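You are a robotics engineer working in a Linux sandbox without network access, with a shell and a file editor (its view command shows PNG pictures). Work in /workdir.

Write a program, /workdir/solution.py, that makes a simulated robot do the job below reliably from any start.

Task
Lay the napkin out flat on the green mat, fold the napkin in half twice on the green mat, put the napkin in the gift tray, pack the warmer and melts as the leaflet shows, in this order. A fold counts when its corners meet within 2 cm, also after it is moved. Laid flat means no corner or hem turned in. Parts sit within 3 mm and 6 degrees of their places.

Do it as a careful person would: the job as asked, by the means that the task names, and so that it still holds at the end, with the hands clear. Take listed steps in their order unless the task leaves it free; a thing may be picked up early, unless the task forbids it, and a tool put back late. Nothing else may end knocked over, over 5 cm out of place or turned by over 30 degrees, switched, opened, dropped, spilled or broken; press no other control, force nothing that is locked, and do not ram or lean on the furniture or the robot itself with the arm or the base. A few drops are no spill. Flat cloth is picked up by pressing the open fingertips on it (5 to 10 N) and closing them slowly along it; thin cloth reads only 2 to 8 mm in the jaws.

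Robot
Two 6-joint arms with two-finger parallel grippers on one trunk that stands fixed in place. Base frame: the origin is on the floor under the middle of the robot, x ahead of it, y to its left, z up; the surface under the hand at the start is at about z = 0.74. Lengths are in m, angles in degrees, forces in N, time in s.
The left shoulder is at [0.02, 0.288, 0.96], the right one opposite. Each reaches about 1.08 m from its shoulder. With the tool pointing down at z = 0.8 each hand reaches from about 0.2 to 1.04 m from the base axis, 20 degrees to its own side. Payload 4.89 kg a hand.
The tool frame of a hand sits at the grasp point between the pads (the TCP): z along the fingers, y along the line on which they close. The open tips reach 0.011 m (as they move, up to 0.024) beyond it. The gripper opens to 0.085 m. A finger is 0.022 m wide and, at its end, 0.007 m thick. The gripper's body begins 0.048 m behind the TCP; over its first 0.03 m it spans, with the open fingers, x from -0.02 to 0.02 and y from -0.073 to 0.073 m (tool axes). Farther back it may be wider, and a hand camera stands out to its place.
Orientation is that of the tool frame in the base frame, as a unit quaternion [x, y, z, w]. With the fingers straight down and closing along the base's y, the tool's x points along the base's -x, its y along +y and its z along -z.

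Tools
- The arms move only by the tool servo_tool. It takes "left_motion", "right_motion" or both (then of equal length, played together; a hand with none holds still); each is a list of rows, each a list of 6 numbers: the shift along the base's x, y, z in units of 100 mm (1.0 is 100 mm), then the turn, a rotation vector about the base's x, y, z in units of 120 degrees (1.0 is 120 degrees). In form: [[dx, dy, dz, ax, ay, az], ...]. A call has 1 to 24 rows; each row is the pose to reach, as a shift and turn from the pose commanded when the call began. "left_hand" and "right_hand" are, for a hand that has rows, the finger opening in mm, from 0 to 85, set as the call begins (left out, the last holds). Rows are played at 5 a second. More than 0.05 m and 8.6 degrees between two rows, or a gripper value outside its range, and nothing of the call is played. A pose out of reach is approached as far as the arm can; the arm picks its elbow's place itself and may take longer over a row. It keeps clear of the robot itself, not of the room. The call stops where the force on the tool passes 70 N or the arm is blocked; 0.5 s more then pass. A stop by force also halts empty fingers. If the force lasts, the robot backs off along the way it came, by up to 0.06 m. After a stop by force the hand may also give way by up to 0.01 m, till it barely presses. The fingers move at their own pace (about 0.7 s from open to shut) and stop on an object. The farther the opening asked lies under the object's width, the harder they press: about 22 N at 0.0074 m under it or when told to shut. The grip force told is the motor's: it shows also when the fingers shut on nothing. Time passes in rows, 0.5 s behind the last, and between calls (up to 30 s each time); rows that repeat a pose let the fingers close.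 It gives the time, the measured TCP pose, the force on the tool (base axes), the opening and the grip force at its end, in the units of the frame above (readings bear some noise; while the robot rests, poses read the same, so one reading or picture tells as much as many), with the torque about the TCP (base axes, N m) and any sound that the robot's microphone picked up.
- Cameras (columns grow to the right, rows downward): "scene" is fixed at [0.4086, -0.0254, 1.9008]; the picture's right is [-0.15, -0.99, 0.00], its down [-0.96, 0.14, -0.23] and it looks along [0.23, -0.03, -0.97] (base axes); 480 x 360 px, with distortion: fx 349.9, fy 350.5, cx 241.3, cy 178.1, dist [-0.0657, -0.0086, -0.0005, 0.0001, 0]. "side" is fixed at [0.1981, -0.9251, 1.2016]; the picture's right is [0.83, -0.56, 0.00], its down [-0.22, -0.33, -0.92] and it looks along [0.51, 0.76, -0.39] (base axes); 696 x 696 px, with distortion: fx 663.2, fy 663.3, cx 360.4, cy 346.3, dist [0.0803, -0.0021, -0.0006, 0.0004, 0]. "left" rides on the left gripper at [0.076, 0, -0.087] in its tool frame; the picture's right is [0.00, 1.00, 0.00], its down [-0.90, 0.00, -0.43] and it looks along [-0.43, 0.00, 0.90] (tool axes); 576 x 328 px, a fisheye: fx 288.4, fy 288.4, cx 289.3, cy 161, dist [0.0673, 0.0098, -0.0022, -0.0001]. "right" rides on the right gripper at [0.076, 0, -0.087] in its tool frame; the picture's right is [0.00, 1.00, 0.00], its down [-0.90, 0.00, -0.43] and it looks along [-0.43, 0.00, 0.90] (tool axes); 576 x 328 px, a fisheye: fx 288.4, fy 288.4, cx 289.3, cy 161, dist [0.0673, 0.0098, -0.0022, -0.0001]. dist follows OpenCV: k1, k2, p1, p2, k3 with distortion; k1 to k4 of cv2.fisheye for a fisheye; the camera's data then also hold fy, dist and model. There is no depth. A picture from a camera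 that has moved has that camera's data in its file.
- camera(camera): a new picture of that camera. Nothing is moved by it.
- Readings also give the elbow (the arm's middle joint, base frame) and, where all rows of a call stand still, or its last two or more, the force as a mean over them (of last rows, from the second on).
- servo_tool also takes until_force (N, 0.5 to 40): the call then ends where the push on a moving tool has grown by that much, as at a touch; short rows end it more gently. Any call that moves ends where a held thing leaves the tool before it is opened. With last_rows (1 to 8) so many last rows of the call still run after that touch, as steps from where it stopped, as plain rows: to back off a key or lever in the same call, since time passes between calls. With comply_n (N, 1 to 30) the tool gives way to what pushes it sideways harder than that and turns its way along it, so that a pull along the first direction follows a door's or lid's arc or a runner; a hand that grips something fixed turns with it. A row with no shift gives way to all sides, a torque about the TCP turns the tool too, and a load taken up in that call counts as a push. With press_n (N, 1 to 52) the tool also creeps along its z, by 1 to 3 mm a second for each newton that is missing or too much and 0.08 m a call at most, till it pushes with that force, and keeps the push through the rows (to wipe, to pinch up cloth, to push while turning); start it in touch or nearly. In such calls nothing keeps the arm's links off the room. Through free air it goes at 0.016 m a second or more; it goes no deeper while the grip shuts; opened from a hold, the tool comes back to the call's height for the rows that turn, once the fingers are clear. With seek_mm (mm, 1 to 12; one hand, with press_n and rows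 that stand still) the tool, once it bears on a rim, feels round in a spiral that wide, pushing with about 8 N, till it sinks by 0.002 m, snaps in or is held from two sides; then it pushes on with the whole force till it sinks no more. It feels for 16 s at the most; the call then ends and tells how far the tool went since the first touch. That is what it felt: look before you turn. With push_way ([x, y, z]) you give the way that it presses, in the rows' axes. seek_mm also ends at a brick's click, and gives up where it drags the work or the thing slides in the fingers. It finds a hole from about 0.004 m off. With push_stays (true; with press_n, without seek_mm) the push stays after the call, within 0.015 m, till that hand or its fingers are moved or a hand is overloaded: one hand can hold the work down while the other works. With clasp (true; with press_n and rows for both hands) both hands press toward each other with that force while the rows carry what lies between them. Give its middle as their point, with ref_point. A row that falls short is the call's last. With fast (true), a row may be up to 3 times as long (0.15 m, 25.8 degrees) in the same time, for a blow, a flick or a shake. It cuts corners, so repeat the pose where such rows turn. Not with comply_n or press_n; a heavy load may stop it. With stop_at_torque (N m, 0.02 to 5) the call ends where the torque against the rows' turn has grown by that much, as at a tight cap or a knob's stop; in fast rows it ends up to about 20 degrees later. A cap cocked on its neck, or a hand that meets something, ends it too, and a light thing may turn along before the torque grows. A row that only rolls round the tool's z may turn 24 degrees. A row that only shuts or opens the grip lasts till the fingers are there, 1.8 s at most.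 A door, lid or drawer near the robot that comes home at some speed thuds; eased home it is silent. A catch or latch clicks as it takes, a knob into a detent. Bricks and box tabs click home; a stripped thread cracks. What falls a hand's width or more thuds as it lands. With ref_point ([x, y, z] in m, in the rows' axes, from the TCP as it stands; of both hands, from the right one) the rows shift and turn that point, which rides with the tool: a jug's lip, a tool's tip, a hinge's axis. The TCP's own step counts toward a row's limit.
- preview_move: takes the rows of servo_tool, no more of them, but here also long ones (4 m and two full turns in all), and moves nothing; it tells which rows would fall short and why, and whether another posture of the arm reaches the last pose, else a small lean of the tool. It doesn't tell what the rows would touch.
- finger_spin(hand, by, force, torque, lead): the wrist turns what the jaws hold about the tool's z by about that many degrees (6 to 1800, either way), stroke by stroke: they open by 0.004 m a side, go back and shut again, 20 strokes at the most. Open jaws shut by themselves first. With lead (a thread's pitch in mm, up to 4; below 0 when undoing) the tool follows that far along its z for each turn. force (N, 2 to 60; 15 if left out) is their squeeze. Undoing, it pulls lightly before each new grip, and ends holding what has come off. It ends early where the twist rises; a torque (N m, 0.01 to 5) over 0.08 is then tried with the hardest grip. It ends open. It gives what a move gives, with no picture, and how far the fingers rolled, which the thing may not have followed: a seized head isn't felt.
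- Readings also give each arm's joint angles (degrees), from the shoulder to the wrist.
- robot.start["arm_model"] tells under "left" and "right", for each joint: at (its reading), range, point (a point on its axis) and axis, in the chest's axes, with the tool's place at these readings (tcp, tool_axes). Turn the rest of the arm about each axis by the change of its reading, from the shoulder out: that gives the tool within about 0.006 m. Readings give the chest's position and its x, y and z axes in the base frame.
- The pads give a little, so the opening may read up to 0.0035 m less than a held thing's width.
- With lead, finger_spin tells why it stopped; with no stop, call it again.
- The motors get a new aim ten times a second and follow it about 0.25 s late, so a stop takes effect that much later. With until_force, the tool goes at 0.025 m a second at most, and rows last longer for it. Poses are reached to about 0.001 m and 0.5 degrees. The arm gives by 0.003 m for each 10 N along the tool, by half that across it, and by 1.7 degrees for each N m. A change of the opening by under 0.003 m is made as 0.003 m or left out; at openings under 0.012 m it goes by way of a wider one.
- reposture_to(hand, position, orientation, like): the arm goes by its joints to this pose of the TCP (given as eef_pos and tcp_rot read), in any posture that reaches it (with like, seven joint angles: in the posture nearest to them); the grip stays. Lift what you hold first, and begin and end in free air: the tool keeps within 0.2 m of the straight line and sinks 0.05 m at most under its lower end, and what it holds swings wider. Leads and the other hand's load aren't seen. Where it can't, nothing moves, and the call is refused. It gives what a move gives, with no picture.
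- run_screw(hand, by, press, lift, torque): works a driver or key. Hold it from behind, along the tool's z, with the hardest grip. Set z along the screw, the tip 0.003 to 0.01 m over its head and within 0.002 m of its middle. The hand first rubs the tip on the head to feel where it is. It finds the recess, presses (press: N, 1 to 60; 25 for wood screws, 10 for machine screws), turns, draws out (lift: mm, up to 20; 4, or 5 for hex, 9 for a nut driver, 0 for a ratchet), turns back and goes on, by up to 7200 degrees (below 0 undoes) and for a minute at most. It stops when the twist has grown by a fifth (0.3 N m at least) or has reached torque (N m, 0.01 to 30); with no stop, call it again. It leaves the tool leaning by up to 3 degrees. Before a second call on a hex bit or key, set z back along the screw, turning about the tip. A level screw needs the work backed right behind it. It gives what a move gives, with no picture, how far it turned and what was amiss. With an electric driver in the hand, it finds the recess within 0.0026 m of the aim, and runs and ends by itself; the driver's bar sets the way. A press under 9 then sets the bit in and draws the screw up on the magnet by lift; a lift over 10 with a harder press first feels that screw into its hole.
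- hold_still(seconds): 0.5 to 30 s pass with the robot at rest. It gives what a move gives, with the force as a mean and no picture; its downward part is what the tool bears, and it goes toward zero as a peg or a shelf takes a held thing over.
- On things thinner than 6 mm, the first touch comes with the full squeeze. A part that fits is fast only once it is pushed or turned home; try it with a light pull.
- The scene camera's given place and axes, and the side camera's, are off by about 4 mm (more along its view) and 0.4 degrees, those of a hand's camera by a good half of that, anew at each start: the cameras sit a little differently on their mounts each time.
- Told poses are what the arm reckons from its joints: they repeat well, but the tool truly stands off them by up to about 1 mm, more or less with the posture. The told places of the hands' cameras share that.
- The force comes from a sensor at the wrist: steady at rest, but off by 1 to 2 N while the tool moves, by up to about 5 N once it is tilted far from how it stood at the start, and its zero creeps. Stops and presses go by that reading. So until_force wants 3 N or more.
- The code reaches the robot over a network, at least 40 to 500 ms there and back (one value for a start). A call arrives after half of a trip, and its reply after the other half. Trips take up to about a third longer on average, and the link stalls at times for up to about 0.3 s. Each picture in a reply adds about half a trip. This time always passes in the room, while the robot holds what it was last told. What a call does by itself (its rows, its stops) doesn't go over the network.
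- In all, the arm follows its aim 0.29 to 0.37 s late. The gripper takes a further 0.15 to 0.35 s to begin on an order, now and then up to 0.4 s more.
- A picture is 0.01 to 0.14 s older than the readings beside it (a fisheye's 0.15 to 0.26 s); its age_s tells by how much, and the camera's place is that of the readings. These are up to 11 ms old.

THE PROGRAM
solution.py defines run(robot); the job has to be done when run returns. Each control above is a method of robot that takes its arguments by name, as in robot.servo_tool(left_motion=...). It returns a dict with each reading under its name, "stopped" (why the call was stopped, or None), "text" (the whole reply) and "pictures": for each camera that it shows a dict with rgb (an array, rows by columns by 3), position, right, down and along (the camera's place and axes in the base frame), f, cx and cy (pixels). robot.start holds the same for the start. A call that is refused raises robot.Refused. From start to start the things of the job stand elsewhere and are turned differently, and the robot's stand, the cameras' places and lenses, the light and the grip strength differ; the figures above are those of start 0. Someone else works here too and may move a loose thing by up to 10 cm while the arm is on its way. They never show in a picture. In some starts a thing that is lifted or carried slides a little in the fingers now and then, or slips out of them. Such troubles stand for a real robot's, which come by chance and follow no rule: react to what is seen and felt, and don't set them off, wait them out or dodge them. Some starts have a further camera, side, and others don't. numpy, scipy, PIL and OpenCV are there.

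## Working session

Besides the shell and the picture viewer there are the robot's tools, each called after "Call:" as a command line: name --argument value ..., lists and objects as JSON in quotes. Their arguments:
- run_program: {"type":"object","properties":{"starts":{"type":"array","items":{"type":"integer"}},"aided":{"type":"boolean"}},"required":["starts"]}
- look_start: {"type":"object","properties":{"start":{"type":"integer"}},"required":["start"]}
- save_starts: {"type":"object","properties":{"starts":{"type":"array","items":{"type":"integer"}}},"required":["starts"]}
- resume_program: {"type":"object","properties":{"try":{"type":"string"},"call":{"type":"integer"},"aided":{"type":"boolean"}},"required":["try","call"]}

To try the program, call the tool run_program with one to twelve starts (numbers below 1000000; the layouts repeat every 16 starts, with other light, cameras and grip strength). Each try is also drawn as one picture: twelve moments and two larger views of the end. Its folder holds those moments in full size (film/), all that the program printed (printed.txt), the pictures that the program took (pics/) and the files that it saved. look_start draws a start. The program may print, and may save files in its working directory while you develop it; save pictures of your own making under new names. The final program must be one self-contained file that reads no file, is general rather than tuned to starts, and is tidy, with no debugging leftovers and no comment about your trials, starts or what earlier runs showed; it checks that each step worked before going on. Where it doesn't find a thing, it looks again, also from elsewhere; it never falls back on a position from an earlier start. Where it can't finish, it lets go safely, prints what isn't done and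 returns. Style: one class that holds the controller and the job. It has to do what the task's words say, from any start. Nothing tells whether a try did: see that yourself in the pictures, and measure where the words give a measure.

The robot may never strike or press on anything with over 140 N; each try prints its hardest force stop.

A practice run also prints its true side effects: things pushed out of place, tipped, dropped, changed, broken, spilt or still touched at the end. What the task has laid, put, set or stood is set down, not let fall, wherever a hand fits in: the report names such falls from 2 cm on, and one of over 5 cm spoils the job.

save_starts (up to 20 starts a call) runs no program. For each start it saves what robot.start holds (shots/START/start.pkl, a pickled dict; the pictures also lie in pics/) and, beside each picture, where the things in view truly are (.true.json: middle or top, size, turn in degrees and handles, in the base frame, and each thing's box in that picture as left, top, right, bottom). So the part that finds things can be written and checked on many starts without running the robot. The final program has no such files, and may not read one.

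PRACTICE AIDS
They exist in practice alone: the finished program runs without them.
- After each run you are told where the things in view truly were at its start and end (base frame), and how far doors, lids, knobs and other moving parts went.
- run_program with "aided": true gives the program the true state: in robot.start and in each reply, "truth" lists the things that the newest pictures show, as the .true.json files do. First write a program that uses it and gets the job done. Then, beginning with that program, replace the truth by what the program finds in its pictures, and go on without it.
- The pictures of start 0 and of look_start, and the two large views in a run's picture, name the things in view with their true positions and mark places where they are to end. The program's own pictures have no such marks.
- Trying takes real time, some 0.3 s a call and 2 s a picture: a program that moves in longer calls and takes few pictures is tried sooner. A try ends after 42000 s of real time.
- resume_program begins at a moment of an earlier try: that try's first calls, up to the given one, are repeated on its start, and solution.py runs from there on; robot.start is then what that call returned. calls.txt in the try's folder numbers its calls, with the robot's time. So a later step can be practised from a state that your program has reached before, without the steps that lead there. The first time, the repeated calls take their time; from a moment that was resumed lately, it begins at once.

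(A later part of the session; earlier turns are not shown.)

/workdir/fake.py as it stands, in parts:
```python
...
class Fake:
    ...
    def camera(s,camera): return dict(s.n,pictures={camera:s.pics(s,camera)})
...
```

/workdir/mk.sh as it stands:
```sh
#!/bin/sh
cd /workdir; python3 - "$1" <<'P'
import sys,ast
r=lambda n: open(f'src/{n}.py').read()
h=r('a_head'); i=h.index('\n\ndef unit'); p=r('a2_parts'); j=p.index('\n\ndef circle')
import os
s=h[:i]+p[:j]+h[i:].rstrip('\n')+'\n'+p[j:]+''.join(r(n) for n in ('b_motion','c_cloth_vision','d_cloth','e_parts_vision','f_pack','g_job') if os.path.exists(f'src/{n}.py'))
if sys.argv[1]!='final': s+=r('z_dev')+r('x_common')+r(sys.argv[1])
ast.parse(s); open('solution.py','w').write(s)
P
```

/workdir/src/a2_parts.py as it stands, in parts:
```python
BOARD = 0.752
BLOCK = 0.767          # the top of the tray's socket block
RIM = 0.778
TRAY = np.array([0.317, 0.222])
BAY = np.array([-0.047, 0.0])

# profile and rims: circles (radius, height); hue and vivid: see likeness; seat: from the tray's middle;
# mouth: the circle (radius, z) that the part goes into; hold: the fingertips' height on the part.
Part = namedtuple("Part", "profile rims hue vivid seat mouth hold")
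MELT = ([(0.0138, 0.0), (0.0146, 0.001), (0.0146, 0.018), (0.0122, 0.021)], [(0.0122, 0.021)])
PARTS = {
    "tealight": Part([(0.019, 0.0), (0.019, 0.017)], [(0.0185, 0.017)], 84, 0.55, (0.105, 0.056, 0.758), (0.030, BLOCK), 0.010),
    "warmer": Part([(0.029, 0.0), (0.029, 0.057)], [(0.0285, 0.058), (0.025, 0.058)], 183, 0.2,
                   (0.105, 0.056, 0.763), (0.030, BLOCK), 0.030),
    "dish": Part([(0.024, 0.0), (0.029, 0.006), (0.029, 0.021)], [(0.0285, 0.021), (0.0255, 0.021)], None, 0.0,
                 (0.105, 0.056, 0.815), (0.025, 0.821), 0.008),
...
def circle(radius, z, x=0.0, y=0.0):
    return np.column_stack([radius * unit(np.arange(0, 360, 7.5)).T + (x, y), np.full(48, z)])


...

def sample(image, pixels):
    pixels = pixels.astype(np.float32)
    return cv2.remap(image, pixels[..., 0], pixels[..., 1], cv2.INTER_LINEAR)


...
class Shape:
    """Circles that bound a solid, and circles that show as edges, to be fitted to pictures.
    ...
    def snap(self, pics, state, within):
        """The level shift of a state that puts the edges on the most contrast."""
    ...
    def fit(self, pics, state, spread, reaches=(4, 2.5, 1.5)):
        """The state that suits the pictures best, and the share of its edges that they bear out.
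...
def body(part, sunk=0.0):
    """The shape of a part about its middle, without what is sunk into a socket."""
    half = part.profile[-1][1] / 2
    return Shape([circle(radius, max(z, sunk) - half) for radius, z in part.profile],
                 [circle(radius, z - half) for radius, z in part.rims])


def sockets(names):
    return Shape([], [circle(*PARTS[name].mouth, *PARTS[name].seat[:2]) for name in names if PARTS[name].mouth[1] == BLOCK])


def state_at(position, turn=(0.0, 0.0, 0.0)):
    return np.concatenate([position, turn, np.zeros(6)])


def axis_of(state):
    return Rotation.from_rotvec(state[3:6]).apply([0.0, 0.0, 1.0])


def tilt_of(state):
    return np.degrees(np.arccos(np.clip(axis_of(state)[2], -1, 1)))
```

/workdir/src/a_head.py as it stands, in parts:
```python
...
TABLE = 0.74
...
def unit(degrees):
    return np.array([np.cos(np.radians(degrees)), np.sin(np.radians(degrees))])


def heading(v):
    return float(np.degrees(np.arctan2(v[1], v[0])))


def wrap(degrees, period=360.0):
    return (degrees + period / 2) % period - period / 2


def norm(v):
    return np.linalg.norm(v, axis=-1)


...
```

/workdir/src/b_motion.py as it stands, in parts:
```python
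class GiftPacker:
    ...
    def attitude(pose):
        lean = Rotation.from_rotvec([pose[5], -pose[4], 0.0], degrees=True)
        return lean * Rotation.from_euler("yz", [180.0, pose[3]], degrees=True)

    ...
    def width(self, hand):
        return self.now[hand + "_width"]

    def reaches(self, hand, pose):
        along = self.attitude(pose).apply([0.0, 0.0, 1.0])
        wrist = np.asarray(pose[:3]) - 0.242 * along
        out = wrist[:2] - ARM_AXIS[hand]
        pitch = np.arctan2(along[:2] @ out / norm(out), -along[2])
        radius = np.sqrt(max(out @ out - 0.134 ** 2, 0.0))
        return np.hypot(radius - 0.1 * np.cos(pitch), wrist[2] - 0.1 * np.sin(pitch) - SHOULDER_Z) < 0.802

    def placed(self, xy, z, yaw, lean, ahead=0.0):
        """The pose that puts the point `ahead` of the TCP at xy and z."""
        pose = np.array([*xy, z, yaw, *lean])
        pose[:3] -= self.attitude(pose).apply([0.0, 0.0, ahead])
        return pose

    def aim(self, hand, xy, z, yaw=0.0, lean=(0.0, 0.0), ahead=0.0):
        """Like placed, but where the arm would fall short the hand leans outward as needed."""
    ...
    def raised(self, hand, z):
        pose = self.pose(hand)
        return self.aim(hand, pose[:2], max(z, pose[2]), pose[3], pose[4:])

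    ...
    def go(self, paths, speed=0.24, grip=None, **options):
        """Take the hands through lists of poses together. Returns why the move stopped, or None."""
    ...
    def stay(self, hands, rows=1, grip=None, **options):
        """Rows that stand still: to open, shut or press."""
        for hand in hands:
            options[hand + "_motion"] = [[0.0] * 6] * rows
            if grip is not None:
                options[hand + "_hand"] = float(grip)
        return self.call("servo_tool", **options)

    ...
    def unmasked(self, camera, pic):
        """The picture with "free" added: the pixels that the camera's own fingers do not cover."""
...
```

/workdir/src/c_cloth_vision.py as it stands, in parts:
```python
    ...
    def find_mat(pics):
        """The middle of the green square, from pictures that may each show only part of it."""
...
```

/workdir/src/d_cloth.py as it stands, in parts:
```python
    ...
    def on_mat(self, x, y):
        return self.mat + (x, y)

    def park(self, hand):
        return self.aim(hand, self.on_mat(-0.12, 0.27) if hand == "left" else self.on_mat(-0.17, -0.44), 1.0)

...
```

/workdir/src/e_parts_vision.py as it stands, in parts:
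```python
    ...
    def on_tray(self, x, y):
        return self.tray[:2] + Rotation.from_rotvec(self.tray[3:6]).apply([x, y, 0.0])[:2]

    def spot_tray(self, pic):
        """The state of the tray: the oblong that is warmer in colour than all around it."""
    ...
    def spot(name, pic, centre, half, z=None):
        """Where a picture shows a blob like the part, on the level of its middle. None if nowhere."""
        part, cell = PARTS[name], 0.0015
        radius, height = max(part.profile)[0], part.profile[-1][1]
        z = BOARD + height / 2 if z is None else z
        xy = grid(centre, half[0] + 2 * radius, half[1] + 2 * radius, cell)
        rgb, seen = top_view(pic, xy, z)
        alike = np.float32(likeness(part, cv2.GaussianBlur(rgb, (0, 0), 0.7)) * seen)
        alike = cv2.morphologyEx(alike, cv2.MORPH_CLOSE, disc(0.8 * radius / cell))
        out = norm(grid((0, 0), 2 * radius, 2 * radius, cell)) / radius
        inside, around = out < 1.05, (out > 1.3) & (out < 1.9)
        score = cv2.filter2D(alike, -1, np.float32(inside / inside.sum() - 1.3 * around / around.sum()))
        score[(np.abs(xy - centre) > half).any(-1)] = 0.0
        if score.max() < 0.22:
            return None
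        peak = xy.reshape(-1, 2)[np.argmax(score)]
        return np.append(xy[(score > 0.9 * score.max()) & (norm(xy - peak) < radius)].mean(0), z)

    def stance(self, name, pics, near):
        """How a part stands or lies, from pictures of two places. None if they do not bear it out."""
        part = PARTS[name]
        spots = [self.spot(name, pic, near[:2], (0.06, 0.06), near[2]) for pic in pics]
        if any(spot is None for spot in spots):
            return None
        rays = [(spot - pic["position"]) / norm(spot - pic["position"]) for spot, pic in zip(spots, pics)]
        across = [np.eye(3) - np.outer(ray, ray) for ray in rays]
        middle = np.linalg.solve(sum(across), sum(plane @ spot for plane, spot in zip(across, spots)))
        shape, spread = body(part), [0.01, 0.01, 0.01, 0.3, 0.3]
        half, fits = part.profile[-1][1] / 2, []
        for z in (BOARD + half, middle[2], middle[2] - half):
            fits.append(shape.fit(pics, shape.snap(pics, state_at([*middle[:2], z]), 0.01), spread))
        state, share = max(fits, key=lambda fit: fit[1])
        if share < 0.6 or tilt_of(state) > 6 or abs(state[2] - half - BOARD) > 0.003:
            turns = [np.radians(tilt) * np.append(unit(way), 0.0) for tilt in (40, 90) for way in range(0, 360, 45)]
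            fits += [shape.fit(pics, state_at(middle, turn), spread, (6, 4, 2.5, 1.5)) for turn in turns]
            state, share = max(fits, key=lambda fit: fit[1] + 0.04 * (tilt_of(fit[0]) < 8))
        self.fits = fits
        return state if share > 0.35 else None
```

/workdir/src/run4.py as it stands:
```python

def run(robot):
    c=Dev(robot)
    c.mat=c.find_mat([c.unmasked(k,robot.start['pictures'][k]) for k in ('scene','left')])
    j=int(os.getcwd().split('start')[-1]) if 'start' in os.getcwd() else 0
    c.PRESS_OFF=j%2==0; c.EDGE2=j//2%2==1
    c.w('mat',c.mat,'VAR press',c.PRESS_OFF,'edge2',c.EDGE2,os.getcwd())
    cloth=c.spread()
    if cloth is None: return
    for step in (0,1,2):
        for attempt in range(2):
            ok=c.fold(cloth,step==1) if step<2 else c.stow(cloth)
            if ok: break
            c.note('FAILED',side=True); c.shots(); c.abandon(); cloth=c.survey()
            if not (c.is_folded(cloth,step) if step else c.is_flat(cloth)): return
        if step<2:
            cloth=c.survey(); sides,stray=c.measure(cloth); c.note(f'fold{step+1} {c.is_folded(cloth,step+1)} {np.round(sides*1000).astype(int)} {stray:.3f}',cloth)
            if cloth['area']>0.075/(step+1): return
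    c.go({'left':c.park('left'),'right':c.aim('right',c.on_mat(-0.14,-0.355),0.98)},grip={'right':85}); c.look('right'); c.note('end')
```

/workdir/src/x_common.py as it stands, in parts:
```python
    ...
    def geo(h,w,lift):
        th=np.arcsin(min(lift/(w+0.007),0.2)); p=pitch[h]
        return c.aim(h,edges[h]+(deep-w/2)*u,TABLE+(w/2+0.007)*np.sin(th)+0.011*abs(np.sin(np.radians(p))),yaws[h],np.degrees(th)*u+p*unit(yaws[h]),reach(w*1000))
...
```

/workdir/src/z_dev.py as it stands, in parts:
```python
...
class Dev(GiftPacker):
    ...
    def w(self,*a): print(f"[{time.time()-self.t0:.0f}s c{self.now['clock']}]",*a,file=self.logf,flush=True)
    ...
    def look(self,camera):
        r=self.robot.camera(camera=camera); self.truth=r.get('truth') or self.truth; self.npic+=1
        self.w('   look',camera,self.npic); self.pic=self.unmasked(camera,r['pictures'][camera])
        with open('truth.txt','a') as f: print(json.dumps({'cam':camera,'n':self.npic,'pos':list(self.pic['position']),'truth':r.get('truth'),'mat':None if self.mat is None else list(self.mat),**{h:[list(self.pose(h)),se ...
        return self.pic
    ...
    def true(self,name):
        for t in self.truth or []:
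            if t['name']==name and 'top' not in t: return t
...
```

```bash
cd /workdir; python3 - <<'E'
s=open('src/a2_parts.py').read()
s=s.replace("BLOCK = 0.767 ","BLOCK = 0.769 ")
s=s.replace('''def sample(image''','''def finger_reach(opening):
    """How far the fingertips stand beyond the TCP."""
    return 0.057 * np.sqrt(1 - (opening / 0.114 - 0.096) ** 2) - 0.0322


def hand_boxes(opening):
    """Points on boxes, in the tool frame: three round each finger, one round the body, one round the camera."""
    half, tip = opening / 2, finger_reach(opening)
    boxes = [((-x, x), side * (half + np.array(y)), z) for side in (-1, 1) for x, y, z in (
        (0.011, (0.0, 0.008), (-0.03, tip)), (0.016, (0.0, 0.016), (-0.04, tip - 0.02)),
        (0.02, (0.0, 0.032), (-0.06, tip - 0.034)))]
    boxes += [((-0.035, 0.035), (-0.066, 0.066), (-0.1, -0.05)), ((0.05, 0.1), (-0.025, 0.025), (-0.11, -0.07))]
    return [np.stack(np.meshgrid(*(np.linspace(*ends, 3) for ends in box)), -1).reshape(-1, 3) for box in boxes]


def sample(image''')
s=s.replace('''Part = namedtuple("Part", "profile rims hue vivid seat mouth hold")
''','''class Part(namedtuple("Part", "profile rims hue vivid seat mouth hold")):
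    radius = property(lambda self: max(self.profile)[0])
    half = property(lambda self: self.profile[-1][1] / 2)


''').replace("BAY = np.array([-0.047, 0.0])\n\n","BAY = np.array([-0.047, 0.0])\n\n\n")
s=s.replace('''    half = part.profile[-1][1] / 2
    return Shape([circle(radius, max(z, sunk) - half) for radius, z in part.profile],
                 [circle(radius, z - half) for radius, z in part.rims])''','''    return Shape([circle(radius, max(z, sunk) - part.half) for radius, z in part.profile],
                 [circle(radius, z - part.half) for radius, z in part.rims])''')
open('src/a2_parts.py','w').write(s)
s=open('src/e_parts_vision.py').read()
s=s.replace('''        radius, height = max(part.profile)[0], part.profile[-1][1]
        z = BOARD + height / 2 if z is None else z
''','''        radius, z = part.radius, BOARD + part.half if z is None else z
''').replace("half, fits = part.profile[-1][1] / 2, []","half, fits = part.half, []")
open('src/e_parts_vision.py','w').write(s)
E
cat > src/f_pack.py <<'E'
    # ------------------------------------------------------------------ packing the parts

    def move(self, *poses, speed=0.24, opening=None, **options):
        grip = None if opening is None else {"right": 1000 * opening}
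        return self.go({"right": list(poses)}, speed, grip, **options)

    def watch(self):
        """A picture from the right hand, once it has come to rest."""
        self.stay(["right"])
        return self.look("right")

    def view(self, xy, z, yaw, opening=0.085):
        self.move(self.raised("right", 0.89))
        self.move(self.aim("right", xy, max(z, 0.89), yaw), self.aim("right", xy, z, yaw), opening=opening)
        return self.watch()

    def overviews(self, opening=0.085):
        for x, y, z, yaw in ((-0.16, -0.54, 1.1, 0), (-0.02, -0.6, 1.03, 50), (-0.02, -0.38, 1.03, -50)):
            yield self.view(self.on_mat(x, y), z, yaw, opening)

    def find_tray(self, opening=0.085):
        for pic in self.overviews(opening):
            tray = self.spot_tray(pic)
            if tray is not None:
                self.tray = tray
                return True
        return False

    def calibrate(self):
        """Look at the sockets from several sides, which tells both their place and how the camera sits."""
        self.camera_error = np.zeros(6)
        pics = [self.view(self.on_tray(x, y), z, yaw)
                for x, y, z, yaw in ((0.1, -0.02, 0.87, -85), (0.085, 0.0, 0.85, 0), (0.08, 0.0, 0.95, 0), (0.1, 0.0, 0.87, 85))]
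        shape = sockets(list(PARTS)[1:])
        state, share = shape.fit(pics, shape.snap(pics, self.tray, 0.012),
                                 [0.01, 0.01, 0, 0, 0, 0.05, 0.003, 0.003, 0.003, 0.005, 0.005, 0.005], (6, 4, 2.5, 1.5))
        self.w("calib", np.round(state * 1000, 1).tolist(), share)
        if share > 0.55:
            self.tray, self.camera_error = state_at(state[:3], state[3:6]), state[6:]
        return share > 0.55

    def find(self, name):
        """The state of a loose part, and the posts that stand for the things round it. None if it is not seen."""
        for wide in ((0.2, 0.17), (0.26, 0.4)):
            for pic in self.overviews():
                near = self.spot(name, pic, self.on_tray(0.0, -0.25), wide)
                if near is None:
                    continue
                pics = [self.view(near[:2], near[2] + PARTS[name].half + 0.085, yaw) for yaw in (-40, 40)]
                state = self.stance(name, pics, near)
                self.report(name, "stance", state, [(round(q, 2), round(tilt_of(s)), round(heading(axis_of(s)))) for s, q in self.fits])
                if state is not None:
                    spots = [(other, self.spot(other, seen, state[:2], (0.2, 0.2)))
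                             for seen in [pic, *pics] for other in PARTS if other != name and other not in self.packed]
                    return state, [(*spot[:2], PARTS[other].radius, spot[2] + PARTS[other].half)
                                   for other, spot in spots if spot is not None and norm(spot[:2] - state[:2]) > 0.025]
        return None, []

    def posts(self, loose):
        """What a hand must keep off, as upright posts (x, y, radius, top): the rim, the napkin, the leaflet, parts."""
        (x, y), steps = TRAY / 2 - 0.0035, np.linspace(-1, 1, 60)
        posts = [(*self.on_tray(*point), 0.0035, RIM) for s in steps
                 for point in ((x, s * y), (-x, s * y), (0.048, s * y), (s * x, y), (s * x, -y))]
        posts += [(*self.on_tray(0.235 + back, 0.35 * s - 0.1), 0.03, TABLE + 2.7 * back + 0.03)
                  for s in steps for back in (0.0, 0.02, 0.045, 0.09)]
        posts += [(*state[:2], PARTS[name].radius, state[2] + PARTS[name].half) for name, state in self.packed.items()]
        return np.array(posts + loose)

    def clearance(self, pose, opening, posts, load=()):
        points = pose[:3] + self.attitude(pose).apply(np.concatenate([*hand_boxes(opening), *load]))
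        beside = norm(points[:, None, :2] - posts[:, :2]) - posts[:, 2]
        return np.maximum(beside, points[:, None, 2] - posts[:, 3]).min()

    def roomiest(self, poses, opening, posts):
        """The pose that leaves the most room, and of equal ones the least turned."""
        return max(poses, key=lambda pose: min(self.clearance(pose, opening, posts), 0.01) - 2e-5 * abs(pose[3])
                   - (not self.reaches("right", pose + (0, 0, 0.1, 0, 0, 0))))

    def gripping(self, part, middle, yaw, lean=(0.0, 0.0), depth=None):
        """The pose in which the fingertips reach `depth` past a part's middle."""
        depth = part.half - part.hold if depth is None else depth
        return self.placed(middle[:2], middle[2], yaw, lean, finger_reach(2 * part.radius) - depth)

    def grips(self, part):
        return -0.005 < self.width("right") - 2 * part.radius < 0.003 and self.now["right_grasp_force"] > 5

    def take(self, name, state, pose):
        """Shut the jaws on a part, after a last look from close by. Tells whether they hold it."""
        part, up = PARTS[name], np.array([0, 0, 1.0, 0, 0, 0])
        above = (2 * part.half - part.hold + 0.012 + 0.012 * (tilt_of(state) > 10)) * up
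        self.move(pose + max(self.pose("right")[2] - pose[2], above[2]) * up, pose + above, opening=2 * part.radius + 0.014)
        again, share = body(part).fit([self.watch()], state, [0.003, 0.003], (6, 4, 2.5, 1.5))
        self.report(name, "last", again, round(share, 2))
        pose = pose + np.pad(again[:2] - state[:2], (0, 4))
        if share < 0.35 or self.move(pose + above - 0.006 * up, pose, speed=0.025, until_force=8):
            return False
        self.stay(["right"], grip=2000 * part.radius - 8)
        return self.grips(part)

    def release(self, part):
        self.stay(["right"], grip=2000 * part.radius + 8)
        self.move(self.pose("right") + (0, 0, 0.035, 0, 0, 0), speed=0.08)

    def ferry(self, part, goal, posts):
        """Carry a part to over a pose, as low as the things on the way allow."""
        start, load = self.pose("right"), [circle(part.radius, finger_reach(2 * part.radius) + part.hold)]
        path = np.linspace(start, goal, 16)
        for z in np.arange(max(start[2], goal[2]) + 0.02, 1.0, 0.01):
            path[:, 2] = z
            if min(self.clearance(pose, 2 * part.radius, posts, load) for pose in path) > 0.012:
                break
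        return not self.move(np.array([*start[:2], z, *start[3:]]), path[0], path[-1], speed=0.15) and self.grips(part)

    def stand_up(self, name, state, loose):
        """Take a part that lies or leans, turn it up and set it down on a free spot of the board."""
        part, posts = PARTS[name], self.posts(loose)
        tilt, way = min(tilt_of(state), 90.0), heading(axis_of(state))
        low, high = min(tilt / 2, 20.0), min(tilt - min(tilt / 2, 20.0), 46.0)
        plans = {wrap(way): (high, low), wrap(way + 180): (low, high)}
        pose = self.roomiest([self.gripping(part, state, yaw, -first * unit(way), 0.007) for yaw, (first, _) in plans.items()],
                             2 * part.radius + 0.014, posts)
        if not self.take(name, state, pose):
            return
        spots = [self.on_tray(x, y) for x in np.arange(-0.1, 0.07, 0.04) for y in np.arange(-0.3, -0.17, 0.04)]
        goals = [self.gripping(part, [*xy, BOARD + part.half + 0.005], pose[3], plans[pose[3]][1] * unit(way), 0.007) for xy in spots]
        goal = max(goals, key=lambda goal: min(self.clearance(goal, 0.085, posts), 0.015)
                   + min((norm(posts[:, :2] - goal[:2]) - posts[:, 2]).min(), 0.07))
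        if self.ferry(part, goal, posts):
            self.move(goal + (0, 0, 0.01, 0, 0, 0), speed=0.1)
            self.move(goal - (0, 0, 0.008, 0, 0, 0), speed=0.01, until_force=4)
            self.stay(["right"], grip=2000 * part.radius + 14)

    def seat_of(self, name):
        """Where a part's middle belongs: in its socket, or on the part packed before it."""
        part = PARTS[name]
        xy = self.on_tray(*part.seat[:2]) if part.mouth[1] == BLOCK else list(self.packed.values())[-1][:2]
        return np.append(xy, part.seat[2] + part.half)

    def insert(self, name, loose):
        """Carry the held part to its seat, lower it by touch and let it go there."""
        part, posts, up = PARTS[name], self.posts(loose), np.array([0, 0, 1.0, 0, 0, 0])
        seat, sunk = self.seat_of(name), part.mouth[1] - part.seat[2]
        pose = self.roomiest([self.gripping(part, seat, yaw) for yaw in range(-100, 101, 5)], 2 * part.radius + 0.008, posts)
        self.w("room", pose[3], self.clearance(pose, 2 * part.radius + 0.008, posts))
        ahead = np.array([*(0.6 * part.radius * unit(pose[3])), 0.025 + sunk, 0, 0, 0])
        if not self.ferry(part, pose + ahead, posts):
            return False
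        pic, now = self.watch(), self.pose("right")
        mouth, share = Shape([], [circle(*part.mouth)]).fit([pic], state_at([*seat[:2], 0.0]), [0.003, 0.003])
        self.w("mouth", np.round((mouth[:2] - seat[:2]) * 1000, 1), round(share, 2))
        nominal = state_at(now[:3] + seat - pose[:3])
        held, share = body(part).fit([pic], nominal, [0.002, 0.002, 0.004, 0.1, 0.1], (6, 4, 2.5, 1.5))
        self.report(name, "held", held, np.round(self.attitude(now).inv().apply(held[:3] - nominal[:3]) * 1000, 1), round(share, 2))
        pose[:2] += self.OFF.pop(name, 0)
        if self.move(np.array([*pose[:2], *now[2:]]), pose + (sunk + 0.005) * up, speed=0.1):
            return False
        self.move(pose - 0.004 * up, speed=0.01, until_force=5)
        self.w("short", round((self.pose("right")[2] - pose[2]) * 1000, 1))
        if self.grips(part) and name != "red melt" and self.pose("right")[2] - pose[2] > 0.6 * sunk:
            self.stay(["right"], press_n=8, seek_mm=4)
            self.w("short", round((self.pose("right")[2] - pose[2]) * 1000, 1))
        self.release(part)
        return True

    def check(self, name):
        """The state of a part at its seat, and whether it sits there as it should."""
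        part, seat = PARTS[name], self.seat_of(name)
        pics = [self.view(seat[:2], seat[2] + part.half + 0.07, yaw) for yaw in (-20, 60)]
        shape = body(part, part.mouth[1] - part.seat[2])
        state, share = shape.fit(pics, shape.snap(pics, state_at(seat), 0.006), [0.005, 0.005, 0.005, 0.2, 0.2])
        self.report(name, "check", state, np.round((state[:3] - seat) * 1000, 1), round(share, 2))
        return state, share > 0.3 and norm(state[:2] - seat[:2]) < 0.004 and tilt_of(state) < 8

    def pack(self, name):
        part = PARTS[name]
        for _ in range(4):
            state, loose = self.find(name)
            if state is None:
                return False
            if tilt_of(state) > 12:
                self.stand_up(name, state, loose)
                continue
            poses = [self.gripping(part, state, yaw) for yaw in range(-100, 101, 10)]
            if self.take(name, state, self.roomiest(poses, 2 * part.radius + 0.014, self.posts(loose))) and self.insert(name, loose):
                state, sits = self.check(name)
                self.packed[name] = state
                return sits
            self.release(part)
        return False

E
cat >> src/z_dev.py <<'E'
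TN={'tealight':'beeswax tealight','warmer':'melt warmer','dish':'warmer dish',**{k+' melt':k+' wax melt' for k in ('red','pink','orange','purple','green')}}
def _report(self,name,what,state,*more):
    t=self.true(TN[name])
    self.w('P',name,what,None if state is None else f"{np.round(state[:3]*1000,1).tolist()} tilt {tilt_of(state):.0f}",*more,'' if not t else f"TRUE {t['centre']} {t['tilt']}"+('' if state is None else f" err {np.round((state[:3]-t['centre'])*1000,1).tolist()}"))
Dev.report=_report; Dev.OFF={}
E
cat > src/run17.py <<'E'

def run(robot):
    c=Dev(robot); c.fits=[]
    c.mat=c.find_mat([c.unmasked(k,p) for k,p in robot.start['pictures'].items()])
    c.go({'left':c.park('left')})
    if not (c.find_tray() and c.calibrate()): print('no tray'); return
    c.w('tray',c.true('gift tray'))
    for xy,z in (((0.105,-0.046),BLOCK),((0.079,-0.072),0.758),((-0.02,0.0),0.758)):
        p=c.placed(c.on_tray(*xy),z,0,(0,0),0.0243)
        c.move(c.raised('right',0.82),p+(0,0,0.05,0,0,0),p+(0,0,0.007,0,0,0),opening=0.0)
        c.move(p-(0,0,0.006,0,0,0),speed=0.005,until_force=4); c.stay(['right'],3); c.w('touch',xy,round(c.pose('right')[2]-0.0243,4),c.now['right_ft_force'])
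    for n in PARTS:
        ok=c.pack(n); print(n,ok)
        if n not in c.packed: break
    c.view(c.on_tray(0.08,0),0.93,0)
E
grep -n "find_mat" src/run4.py; ./mk.sh run17; cat fake.py | head -60
```

```text
4:    c.mat=c.find_mat([c.unmasked(k,robot.start['pictures'][k]) for k in ('scene','left')])
"""Kinematic stand-in for the robot, to catch plain errors before a slow run."""
import numpy as np,geo,copy
from scipy.spatial.transform import Rotation as R
class Fake:
    class Refused(Exception): pass
    def __init__(s,i,pics):
        s.start=geo.start(i); s.start['truth']=list(geo.truth(i).values()); s.n={k:copy.deepcopy(v) for k,v in s.start.items() if k!='pictures'}; s.n['text']='clock'; s.n['stopped']=None; s.pics=pics
    def servo_tool(s,**a):
        n=s.n=copy.deepcopy(s.n)
        for h in ('left','right'):
            if h+'_motion' in a:
                m=np.array(a[h+'_motion']); assert len(m)<=24
                d=np.diff(np.vstack([np.zeros(6),m]),axis=0); r=R.from_rotvec(np.vstack([np.zeros(6),m])[:,3:]*120,degrees=True)
                assert np.linalg.norm(d[:,:3],axis=1).max()<=0.5+1e-6,d; assert np.degrees((r[1:]*r[:-1].inv()).magnitude()).max()<=8.6
                n[h+'_eef_pos']=list(np.array(n[h+'_eef_pos'])+m[-1,:3]/10); n[h+'_tcp_rot']=list((r[-1]*R.from_quat(n[h+'_tcp_rot'])).as_quat())
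                if h+'_hand' in a: n[h+'_width']=max(a[h+'_hand']/1000,0.002)
                n[h+'_ft_force']=[0,0,a.get('press_n',0)]
        n['clock']=round(n['clock']+0.2*len(m)+0.7,1); return n
    def camera(s,camera): return dict(s.n,pictures={camera:s.pics(s,camera)})
def render(s,cam,poly,M):
    import cv2
    if cam not in ('left','right'): return s.start['pictures'][cam]
    p=dict(s.start['pictures'][cam]); r=R.from_quat(s.n[cam+'_tcp_rot'])
    p['position']=np.array(s.n[cam+'_eef_pos'])+r.apply([0.076,0,-0.087]); p['right']=r.apply([0,1,0]); p['down']=r.apply([-0.903,0,-0.43]); p['along']=r.apply([-0.43,0,0.903])
    v,u=np.mgrid[:328,:576]; a,b=(u-p['cx'])/p['f'],(v-p['cy'])/p['f']; rd=np.hypot(a,b)+1e-9; t=rd.copy()
    for _ in range(5): t=rd/np.polyval([*p['dist'][::-1],1],t*t)
    d=(np.sin(t)*a/rd)[...,None]*p['right']+(np.sin(t)*b/rd)[...,None]*p['down']+np.cos(t)[...,None]*p['along']
    P=p['position'][:2]+d[...,:2]*((0.742-p['position'][2])/np.minimum(d[...,2],-1e-3))[...,None]-M
    im=np.full((328,576,3),170,np.uint8); im[np.abs(P).max(-1)<0.22]=(110,165,100)
    poly=np.array(poly); E=np.roll(poly,-1,0)-poly
    ins=np.min([(P-q)@np.array([-e[1],e[0]]) for q,e in zip(poly,E)],0)>0
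    im[ins]=(225,120,60); p['rgb']=im; return p
def load(f):
    import json,cv2
    p=json.load(open(f+'.json')); p={k:(np.array(v) if isinstance(v,list) else v) for k,v in p.items()}; p['rgb']=cv2.imread(f+'.png')[...,::-1].copy(); return p
```

```bash
cd /workdir; python3 - <<'E'
s=open('src/f_pack.py').read()
s=s.replace('''        for z in np.arange(max(start[2], goal[2]) + 0.02, 1.0, 0.01):
            path[:, 2] = z
''','''        for z in np.arange(start[2] + 0.02, 1.0, 0.01):
            path[:, 2] = np.maximum(path[:, 2], z)
''').replace("return not self.move(np.array([*start[:2], z, *start[3:]]), path[0], path[-1], speed=0.15) and self.grips(part)","return not self.move(*path, speed=0.15) and self.grips(part)")
s=s.replace("0.025 + sunk, 0, 0, 0])","0.032 + sunk, 0, 0, 0])")
open('src/f_pack.py','w').write(s)
s=open('src/run17.py').read()
s=s.replace("for k,p in robot.start['pictures'].items()]","for k,p in robot.start['pictures'].items() if k in ('scene','left')]")
open('src/run17.py','w').write(s)
E
./mk.sh run17; python3 - <<'E'
import sys; sys.path.insert(0,'/workdir')
import os; os.chdir('/tmp')
import fake,geo,numpy as np,solution as S
r=fake.Fake(0,lambda s,cam: geo.start(0)['pictures']['right'])
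c=S.Dev(r); c.fits=[]; c.mat=np.array([.698,.098]); print(c.find_tray(),c.tray); print(c.calibrate()); c.camera_error=np.zeros(6)
st,loose=c.find('pink melt'); print(st,loose)
st=S.state_at([0.69,-0.522,0.7625]); part=S.PARTS['pink melt']
c.grips=lambda p:True
p=c.roomiest([c.gripping(part,st,y) for y in range(-100,101,10)],0.044,c.posts([])); print(p, c.take('pink melt',st,p))
for n in S.PARTS:
    c.insert(n,[]); c.packed[n]=S.state_at(c.seat_of(n))
c.check('pink melt'); c.take=lambda *a:True; c.stand_up('red melt',S.state_at([.6,-.64,.755],[1.57,0,0]),[])
E
grep room /tmp/log.txt; tail -5 /tmp/log.txt
```

```text
True [ 0.63014603 -0.25937818  0.          0.          0.         -0.00193698
  0.          0.          0.          0.          0.          0.        ]
True
None []
[ 0.69       -0.522       0.78606437  0.          0.          0.        ] True
[2s c108.7] room 0.0 0.011133332518583283
[2s c119.9] room 0.0 0.017005546984161346
[2s c128.3] room 0.0 0.005005546984161335
[2s c136.9] room 0.0 -0.00020323618167839008
[2s c145.7] room 0.0 0.0055594974083720185
[2s c156.3] room 10.0 0.0008458664761063807
[2s c165.7] room 0.0 0.005627146095225955
[2s c175.1] room 25.0 0.006064372528270634
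[2s c193.9] P pink melt check [704.0, -282.1, 776.8] tilt 33 [-8.3 -4.6  8.3] 0.55 TRUE [0.69, -0.522, 0.762] 0 err [14.0, 239.9, 14.8]
[2s c198.8]    servo_tool {'right_motion': 21}  |r [0.5324, -0.5512, 0.869][-90.0, 0.0, -20.0] F[0, 0, 0] w0.085 g0.1
[2s c200.5]    servo_tool {'right_motion': 5}  |r [0.5324, -0.5512, 0.7935][-90.0, 0.0, -20.0] F[0, 0, 0] w0.085 g0.1
[2s c203.4]    servo_tool {'until_force': 4, 'right_motion': 11}  |r [0.5324, -0.5512, 0.7755][-90.0, 0.0, -20.0] F[0, 0, 0] w0.085 g0.1
[2s c204.3]    servo_tool {'right_motion': 1, 'right_hand': 43.2}  |r [0.5324, -0.5512, 0.7755][-90.0, 0.0, -20.0] F[0, 0, 0] w0.0432 g0.1
```

Call:
run_program --starts '[0,2,5,12]' --aided true

```text
start 0: the program ran to its end; ended at 424 s after 293 calls; force stops 0; side effects: none; picture: runs/028_start0/film.png
truly, at the start (base frame, m): napkin middle [0.656, 0.025, 0.761], its own corners [[0.571, 0.098, 0.744], [0.616, -0.027, 0.741], [0.626, 0.018, 0.798], [0.782, -0.001, 0.741]], 22% lying open; green mat top [0.698, 0.098, 0.74], turned -90.0 degrees; gift tray top [0.585, -0.257, 0.758], turned -90.0 degrees; beeswax tealight middle [0.576, -0.491, 0.764], turned 82.0 degrees; melt warmer middle [0.647, -0.421, 0.781], turned 72.0 degrees; warmer dish middle [0.765, -0.538, 0.762], turned 105.0 degrees; pink wax melt middle [0.69, -0.522, 0.762], turned -168.0 degrees; green wax melt middle [0.548, -0.424, 0.762], turned -122.0 degrees; orange wax melt middle [0.72, -0.461, 0.762], turned 161.0 degrees; purple wax melt middle [0.635, -0.543, 0.762], turned 88.0 degrees; red wax melt middle [0.494, -0.531, 0.762], turned -80.0 degrees; gift board middle [0.636, -0.372, 0.746], turned -90.0 degrees; gift tray middle [0.632, -0.257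, 0.765], turned -90.0 degrees
truly, at the end (base frame, m): napkin middle [0.656, 0.025, 0.761], its own corners [[0.571, 0.098, 0.744], [0.616, -0.027, 0.741], [0.626, 0.018, 0.798], [0.782, -0.001, 0.741]], 22% lying open; green mat top [0.698, 0.098, 0.74], turned -90.0 degrees; gift tray top [0.585, -0.257, 0.758], turned -90.0 degrees; beeswax tealight middle [0.737, -0.203, 0.77], turned 79.0 degrees; melt warmer middle [0.737, -0.202, 0.794], turned 111.0 degrees; warmer dish middle [0.737, -0.201, 0.826], turned 105.0 degrees; pink wax melt middle [0.712, -0.277, 0.775], turned -143.0 degrees; green wax melt middle [0.711, -0.329, 0.775], turned -122.0 degrees; orange wax melt middle [0.763, -0.278, 0.775], turned 171.0 degrees; purple wax melt middle [0.762, -0.329, 0.775], turned 88.0 degrees; red wax melt middle [0.738, -0.199, 0.836], turned -80.0 degrees; gift tray middle [0.632, -0.257, 0.765], turned -90.0 degrees; gift board middle [0.636, -0.372, 0.746], turned -90.0 degrees; gift leaflet middle [0.97, -0.304, 0.873], turned -92.0 degrees
tealight False
warmer True
dish True
red melt False
purple melt False
orange melt False
green melt False
pink melt False

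start 2: the program ran to its end; ended at 415 s after 315 calls; force stops 0; side effects: none; picture: runs/028_start2/film.png
truly, at the start (base frame, m): napkin middle [0.761, 0.14, 0.761], its own corners [[0.679, 0.17, 0.745], [0.72, 0.074, 0.741], [0.725, 0.111, 0.758], [0.794, 0.216, 0.764]], 20% lying open; green mat top [0.748, 0.148, 0.74], turned -90.0 degrees; gift tray top [0.635, -0.207, 0.758], turned -90.0 degrees; beeswax tealight middle [0.589, -0.36, 0.764], turned 40.0 degrees; melt warmer middle [0.769, -0.397, 0.781], turned -90.0 degrees; warmer dish middle [0.769, -0.497, 0.762], turned -90.0 degrees; pink wax melt middle [0.615, -0.508, 0.762], turned -89.0 degrees; green wax melt middle [0.832, -0.412, 0.762], turned 6.0 degrees; orange wax melt middle [0.605, -0.455, 0.762], turned 112.0 degrees; purple wax melt middle [0.646, -0.381, 0.762], turned -4.0 degrees; red wax melt middle [0.568, -0.589, 0.755], turned -4.0 degrees; gift board middle [0.686, -0.322, 0.746], turned -90.0 degrees; gift tray middle [0.682, -0.207, 0.765], turned -90.0 degrees
truly, at the end (base frame, m): napkin middle [0.761, 0.14, 0.761], its own corners [[0.679, 0.17, 0.745], [0.72, 0.074, 0.741], [0.725, 0.111, 0.758], [0.794, 0.216, 0.764]], 20% lying open; green mat top [0.748, 0.148, 0.74], turned -90.0 degrees; gift tray top [0.636, -0.208, 0.758], turned -90.0 degrees; beeswax tealight middle [0.788, -0.152, 0.77], turned 175.0 degrees; melt warmer middle [0.789, -0.152, 0.794], turned -89.0 degrees; warmer dish middle [0.789, -0.153, 0.826], turned -89.0 degrees; pink wax melt middle [0.763, -0.228, 0.775], turned -64.0 degrees; green wax melt middle [0.762, -0.279, 0.775], turned 7.0 degrees; orange wax melt middle [0.813, -0.227, 0.775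], turned 77.0 degrees; purple wax melt middle [0.814, -0.279, 0.775], turned -6.0 degrees; red wax melt middle [0.79, -0.154, 0.836], turned -48.0 degrees; gift tray middle [0.683, -0.207, 0.765], turned -90.0 degrees; gift board middle [0.686, -0.322, 0.746], turned -90.0 degrees; gift leaflet middle [1.059, -0.28, 0.873], turned -90.0 degrees
tealight True
warmer True
dish True
red melt False
purple melt True
orange melt False
green melt True
pink melt True

start 5: the program ran to its end; ended at 431 s after 315 calls; force stops 0; side effects: none; picture: runs/028_start5/film.png
truly, at the start (base frame, m): napkin middle [0.742, 0.257, 0.763], its own corners [[0.656, 0.305, 0.742], [0.71, 0.211, 0.741], [0.683, 0.242, 0.76], [0.885, 0.238, 0.741]], 21% lying open; green mat top [0.798, 0.248, 0.74], turned -90.0 degrees; gift tray top [0.685, -0.107, 0.758], turned -90.0 degrees; beeswax tealight middle [0.638, -0.277, 0.764], turned -90.0 degrees; melt warmer middle [0.804, -0.285, 0.781], turned 76.0 degrees; warmer dish middle [0.87, -0.397, 0.762], turned -110.0 degrees; pink wax melt middle [0.728, -0.265, 0.762], turned -11.0 degrees; green wax melt middle [0.657, -0.376, 0.762], turned -68.0 degrees; orange wax melt middle [0.888, -0.315, 0.762], turned -149.0 degrees; purple wax melt middle [0.716, -0.315, 0.762], turned -23.0 degrees; red wax melt middle [0.624, -0.474, 0.756], turned 122.0 degrees; gift board middle [0.736, -0.222, 0.746], turned -90.0 degrees; gift tray middle [0.732, -0.107, 0.765], turned -90.0 degrees
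truly, at the end (base frame, m): napkin middle [0.742, 0.257, 0.763], its own corners [[0.656, 0.305, 0.742], [0.71, 0.211, 0.741], [0.683, 0.242, 0.76], [0.885, 0.238, 0.741]], 21% lying open; green mat top [0.798, 0.248, 0.74], turned -90.0 degrees; gift tray top [0.683, -0.109, 0.758], turned -90.0 degrees; beeswax tealight middle [0.836, -0.055, 0.77], turned -44.0 degrees; melt warmer middle [0.836, -0.054, 0.794], turned 75.0 degrees; warmer dish middle [0.835, -0.053, 0.826], turned -112.0 degrees; pink wax melt middle [0.81, -0.129, 0.775], turned 16.0 degrees; green wax melt middle [0.809, -0.183, 0.775], turned -67.0 degrees; orange wax melt middle [0.862, -0.13, 0.775], turned -134.0 degrees; purple wax melt middle [0.861, -0.182, 0.775], turned -52.0 degrees; red wax melt middle [0.836, -0.05, 0.836], turned 115.0 degrees; gift tray middle [0.731, -0.11, 0.765], turned -90.0 degrees; gift board middle [0.736, -0.222, 0.746], turned -90.0 degrees; gift leaflet middle [1.089, -0.21, 0.873], turned -79.0 degrees
tealight False
warmer True
dish True
red melt False
purple melt False
orange melt False
green melt True
pink melt True

start 12: the program ran to its end; ended at 389 s after 292 calls; force stops 0; side effects: none; picture: runs/028_start12/film.png
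truly, at the start (base frame, m): napkin middle [0.615, 0.292, 0.763], its own corners [[0.543, 0.35, 0.743], [0.581, 0.238, 0.741], [0.591, 0.274, 0.801], [0.759, 0.303, 0.741]], 23% lying open; green mat top [0.598, 0.248, 0.74], turned -90.0 degrees; gift tray top [0.485, -0.107, 0.758], turned -90.0 degrees; beeswax tealight middle [0.69, -0.369, 0.764], turned 170.0 degrees; melt warmer middle [0.619, -0.297, 0.781], turned -90.0 degrees; warmer dish middle [0.619, -0.397, 0.762], turned -90.0 degrees; pink wax melt middle [0.468, -0.327, 0.762], turned 128.0 degrees; green wax melt middle [0.448, -0.381, 0.762], turned -81.0 degrees; orange wax melt middle [0.531, -0.4, 0.762], turned -59.0 degrees; purple wax melt middle [0.523, -0.324, 0.762], turned 85.0 degrees; red wax melt middle [0.398, -0.4, 0.762], turned -180.0 degrees; gift tray middle [0.532, -0.107, 0.765], turned -90.0 degrees; gift board middle [0.536, -0.222, 0.746], turned -90.0 degrees; gift leaflet middle [0.88, -0.136, 0.873], turned -99.0 degrees
truly, at the end (base frame, m): napkin middle [0.615, 0.292, 0.763], its own corners [[0.543, 0.35, 0.743], [0.581, 0.238, 0.741], [0.591, 0.274, 0.801], [0.759, 0.303, 0.741]], 23% lying open; green mat top [0.598, 0.248, 0.74], turned -90.0 degrees; gift tray top [0.486, -0.109, 0.758], turned -90.0 degrees; beeswax tealight middle [0.638, -0.052, 0.77], turned 171.0 degrees; melt warmer middle [0.639, -0.053, 0.794], turned -90.0 degrees; warmer dish middle [0.639, -0.053, 0.826], turned -90.0 degrees; pink wax melt middle [0.613, -0.128, 0.775], turned 154.0 degrees; green wax melt middle [0.613, -0.18, 0.775], turned -111.0 degrees; orange wax melt middle [0.664, -0.128, 0.775], turned -78.0 degrees; purple wax melt middle [0.664, -0.18, 0.775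], turned 85.0 degrees; red wax melt middle [0.638, -0.053, 0.836], turned 180.0 degrees; gift tray middle [0.534, -0.108, 0.765], turned -90.0 degrees; gift board middle [0.536, -0.222, 0.746], turned -90.0 degrees; gift leaflet middle [0.88, -0.136, 0.873], turned -99.0 degrees
tealight True
warmer True
dish True
red melt True
purple melt True
orange melt False
green melt False
pink melt True
```

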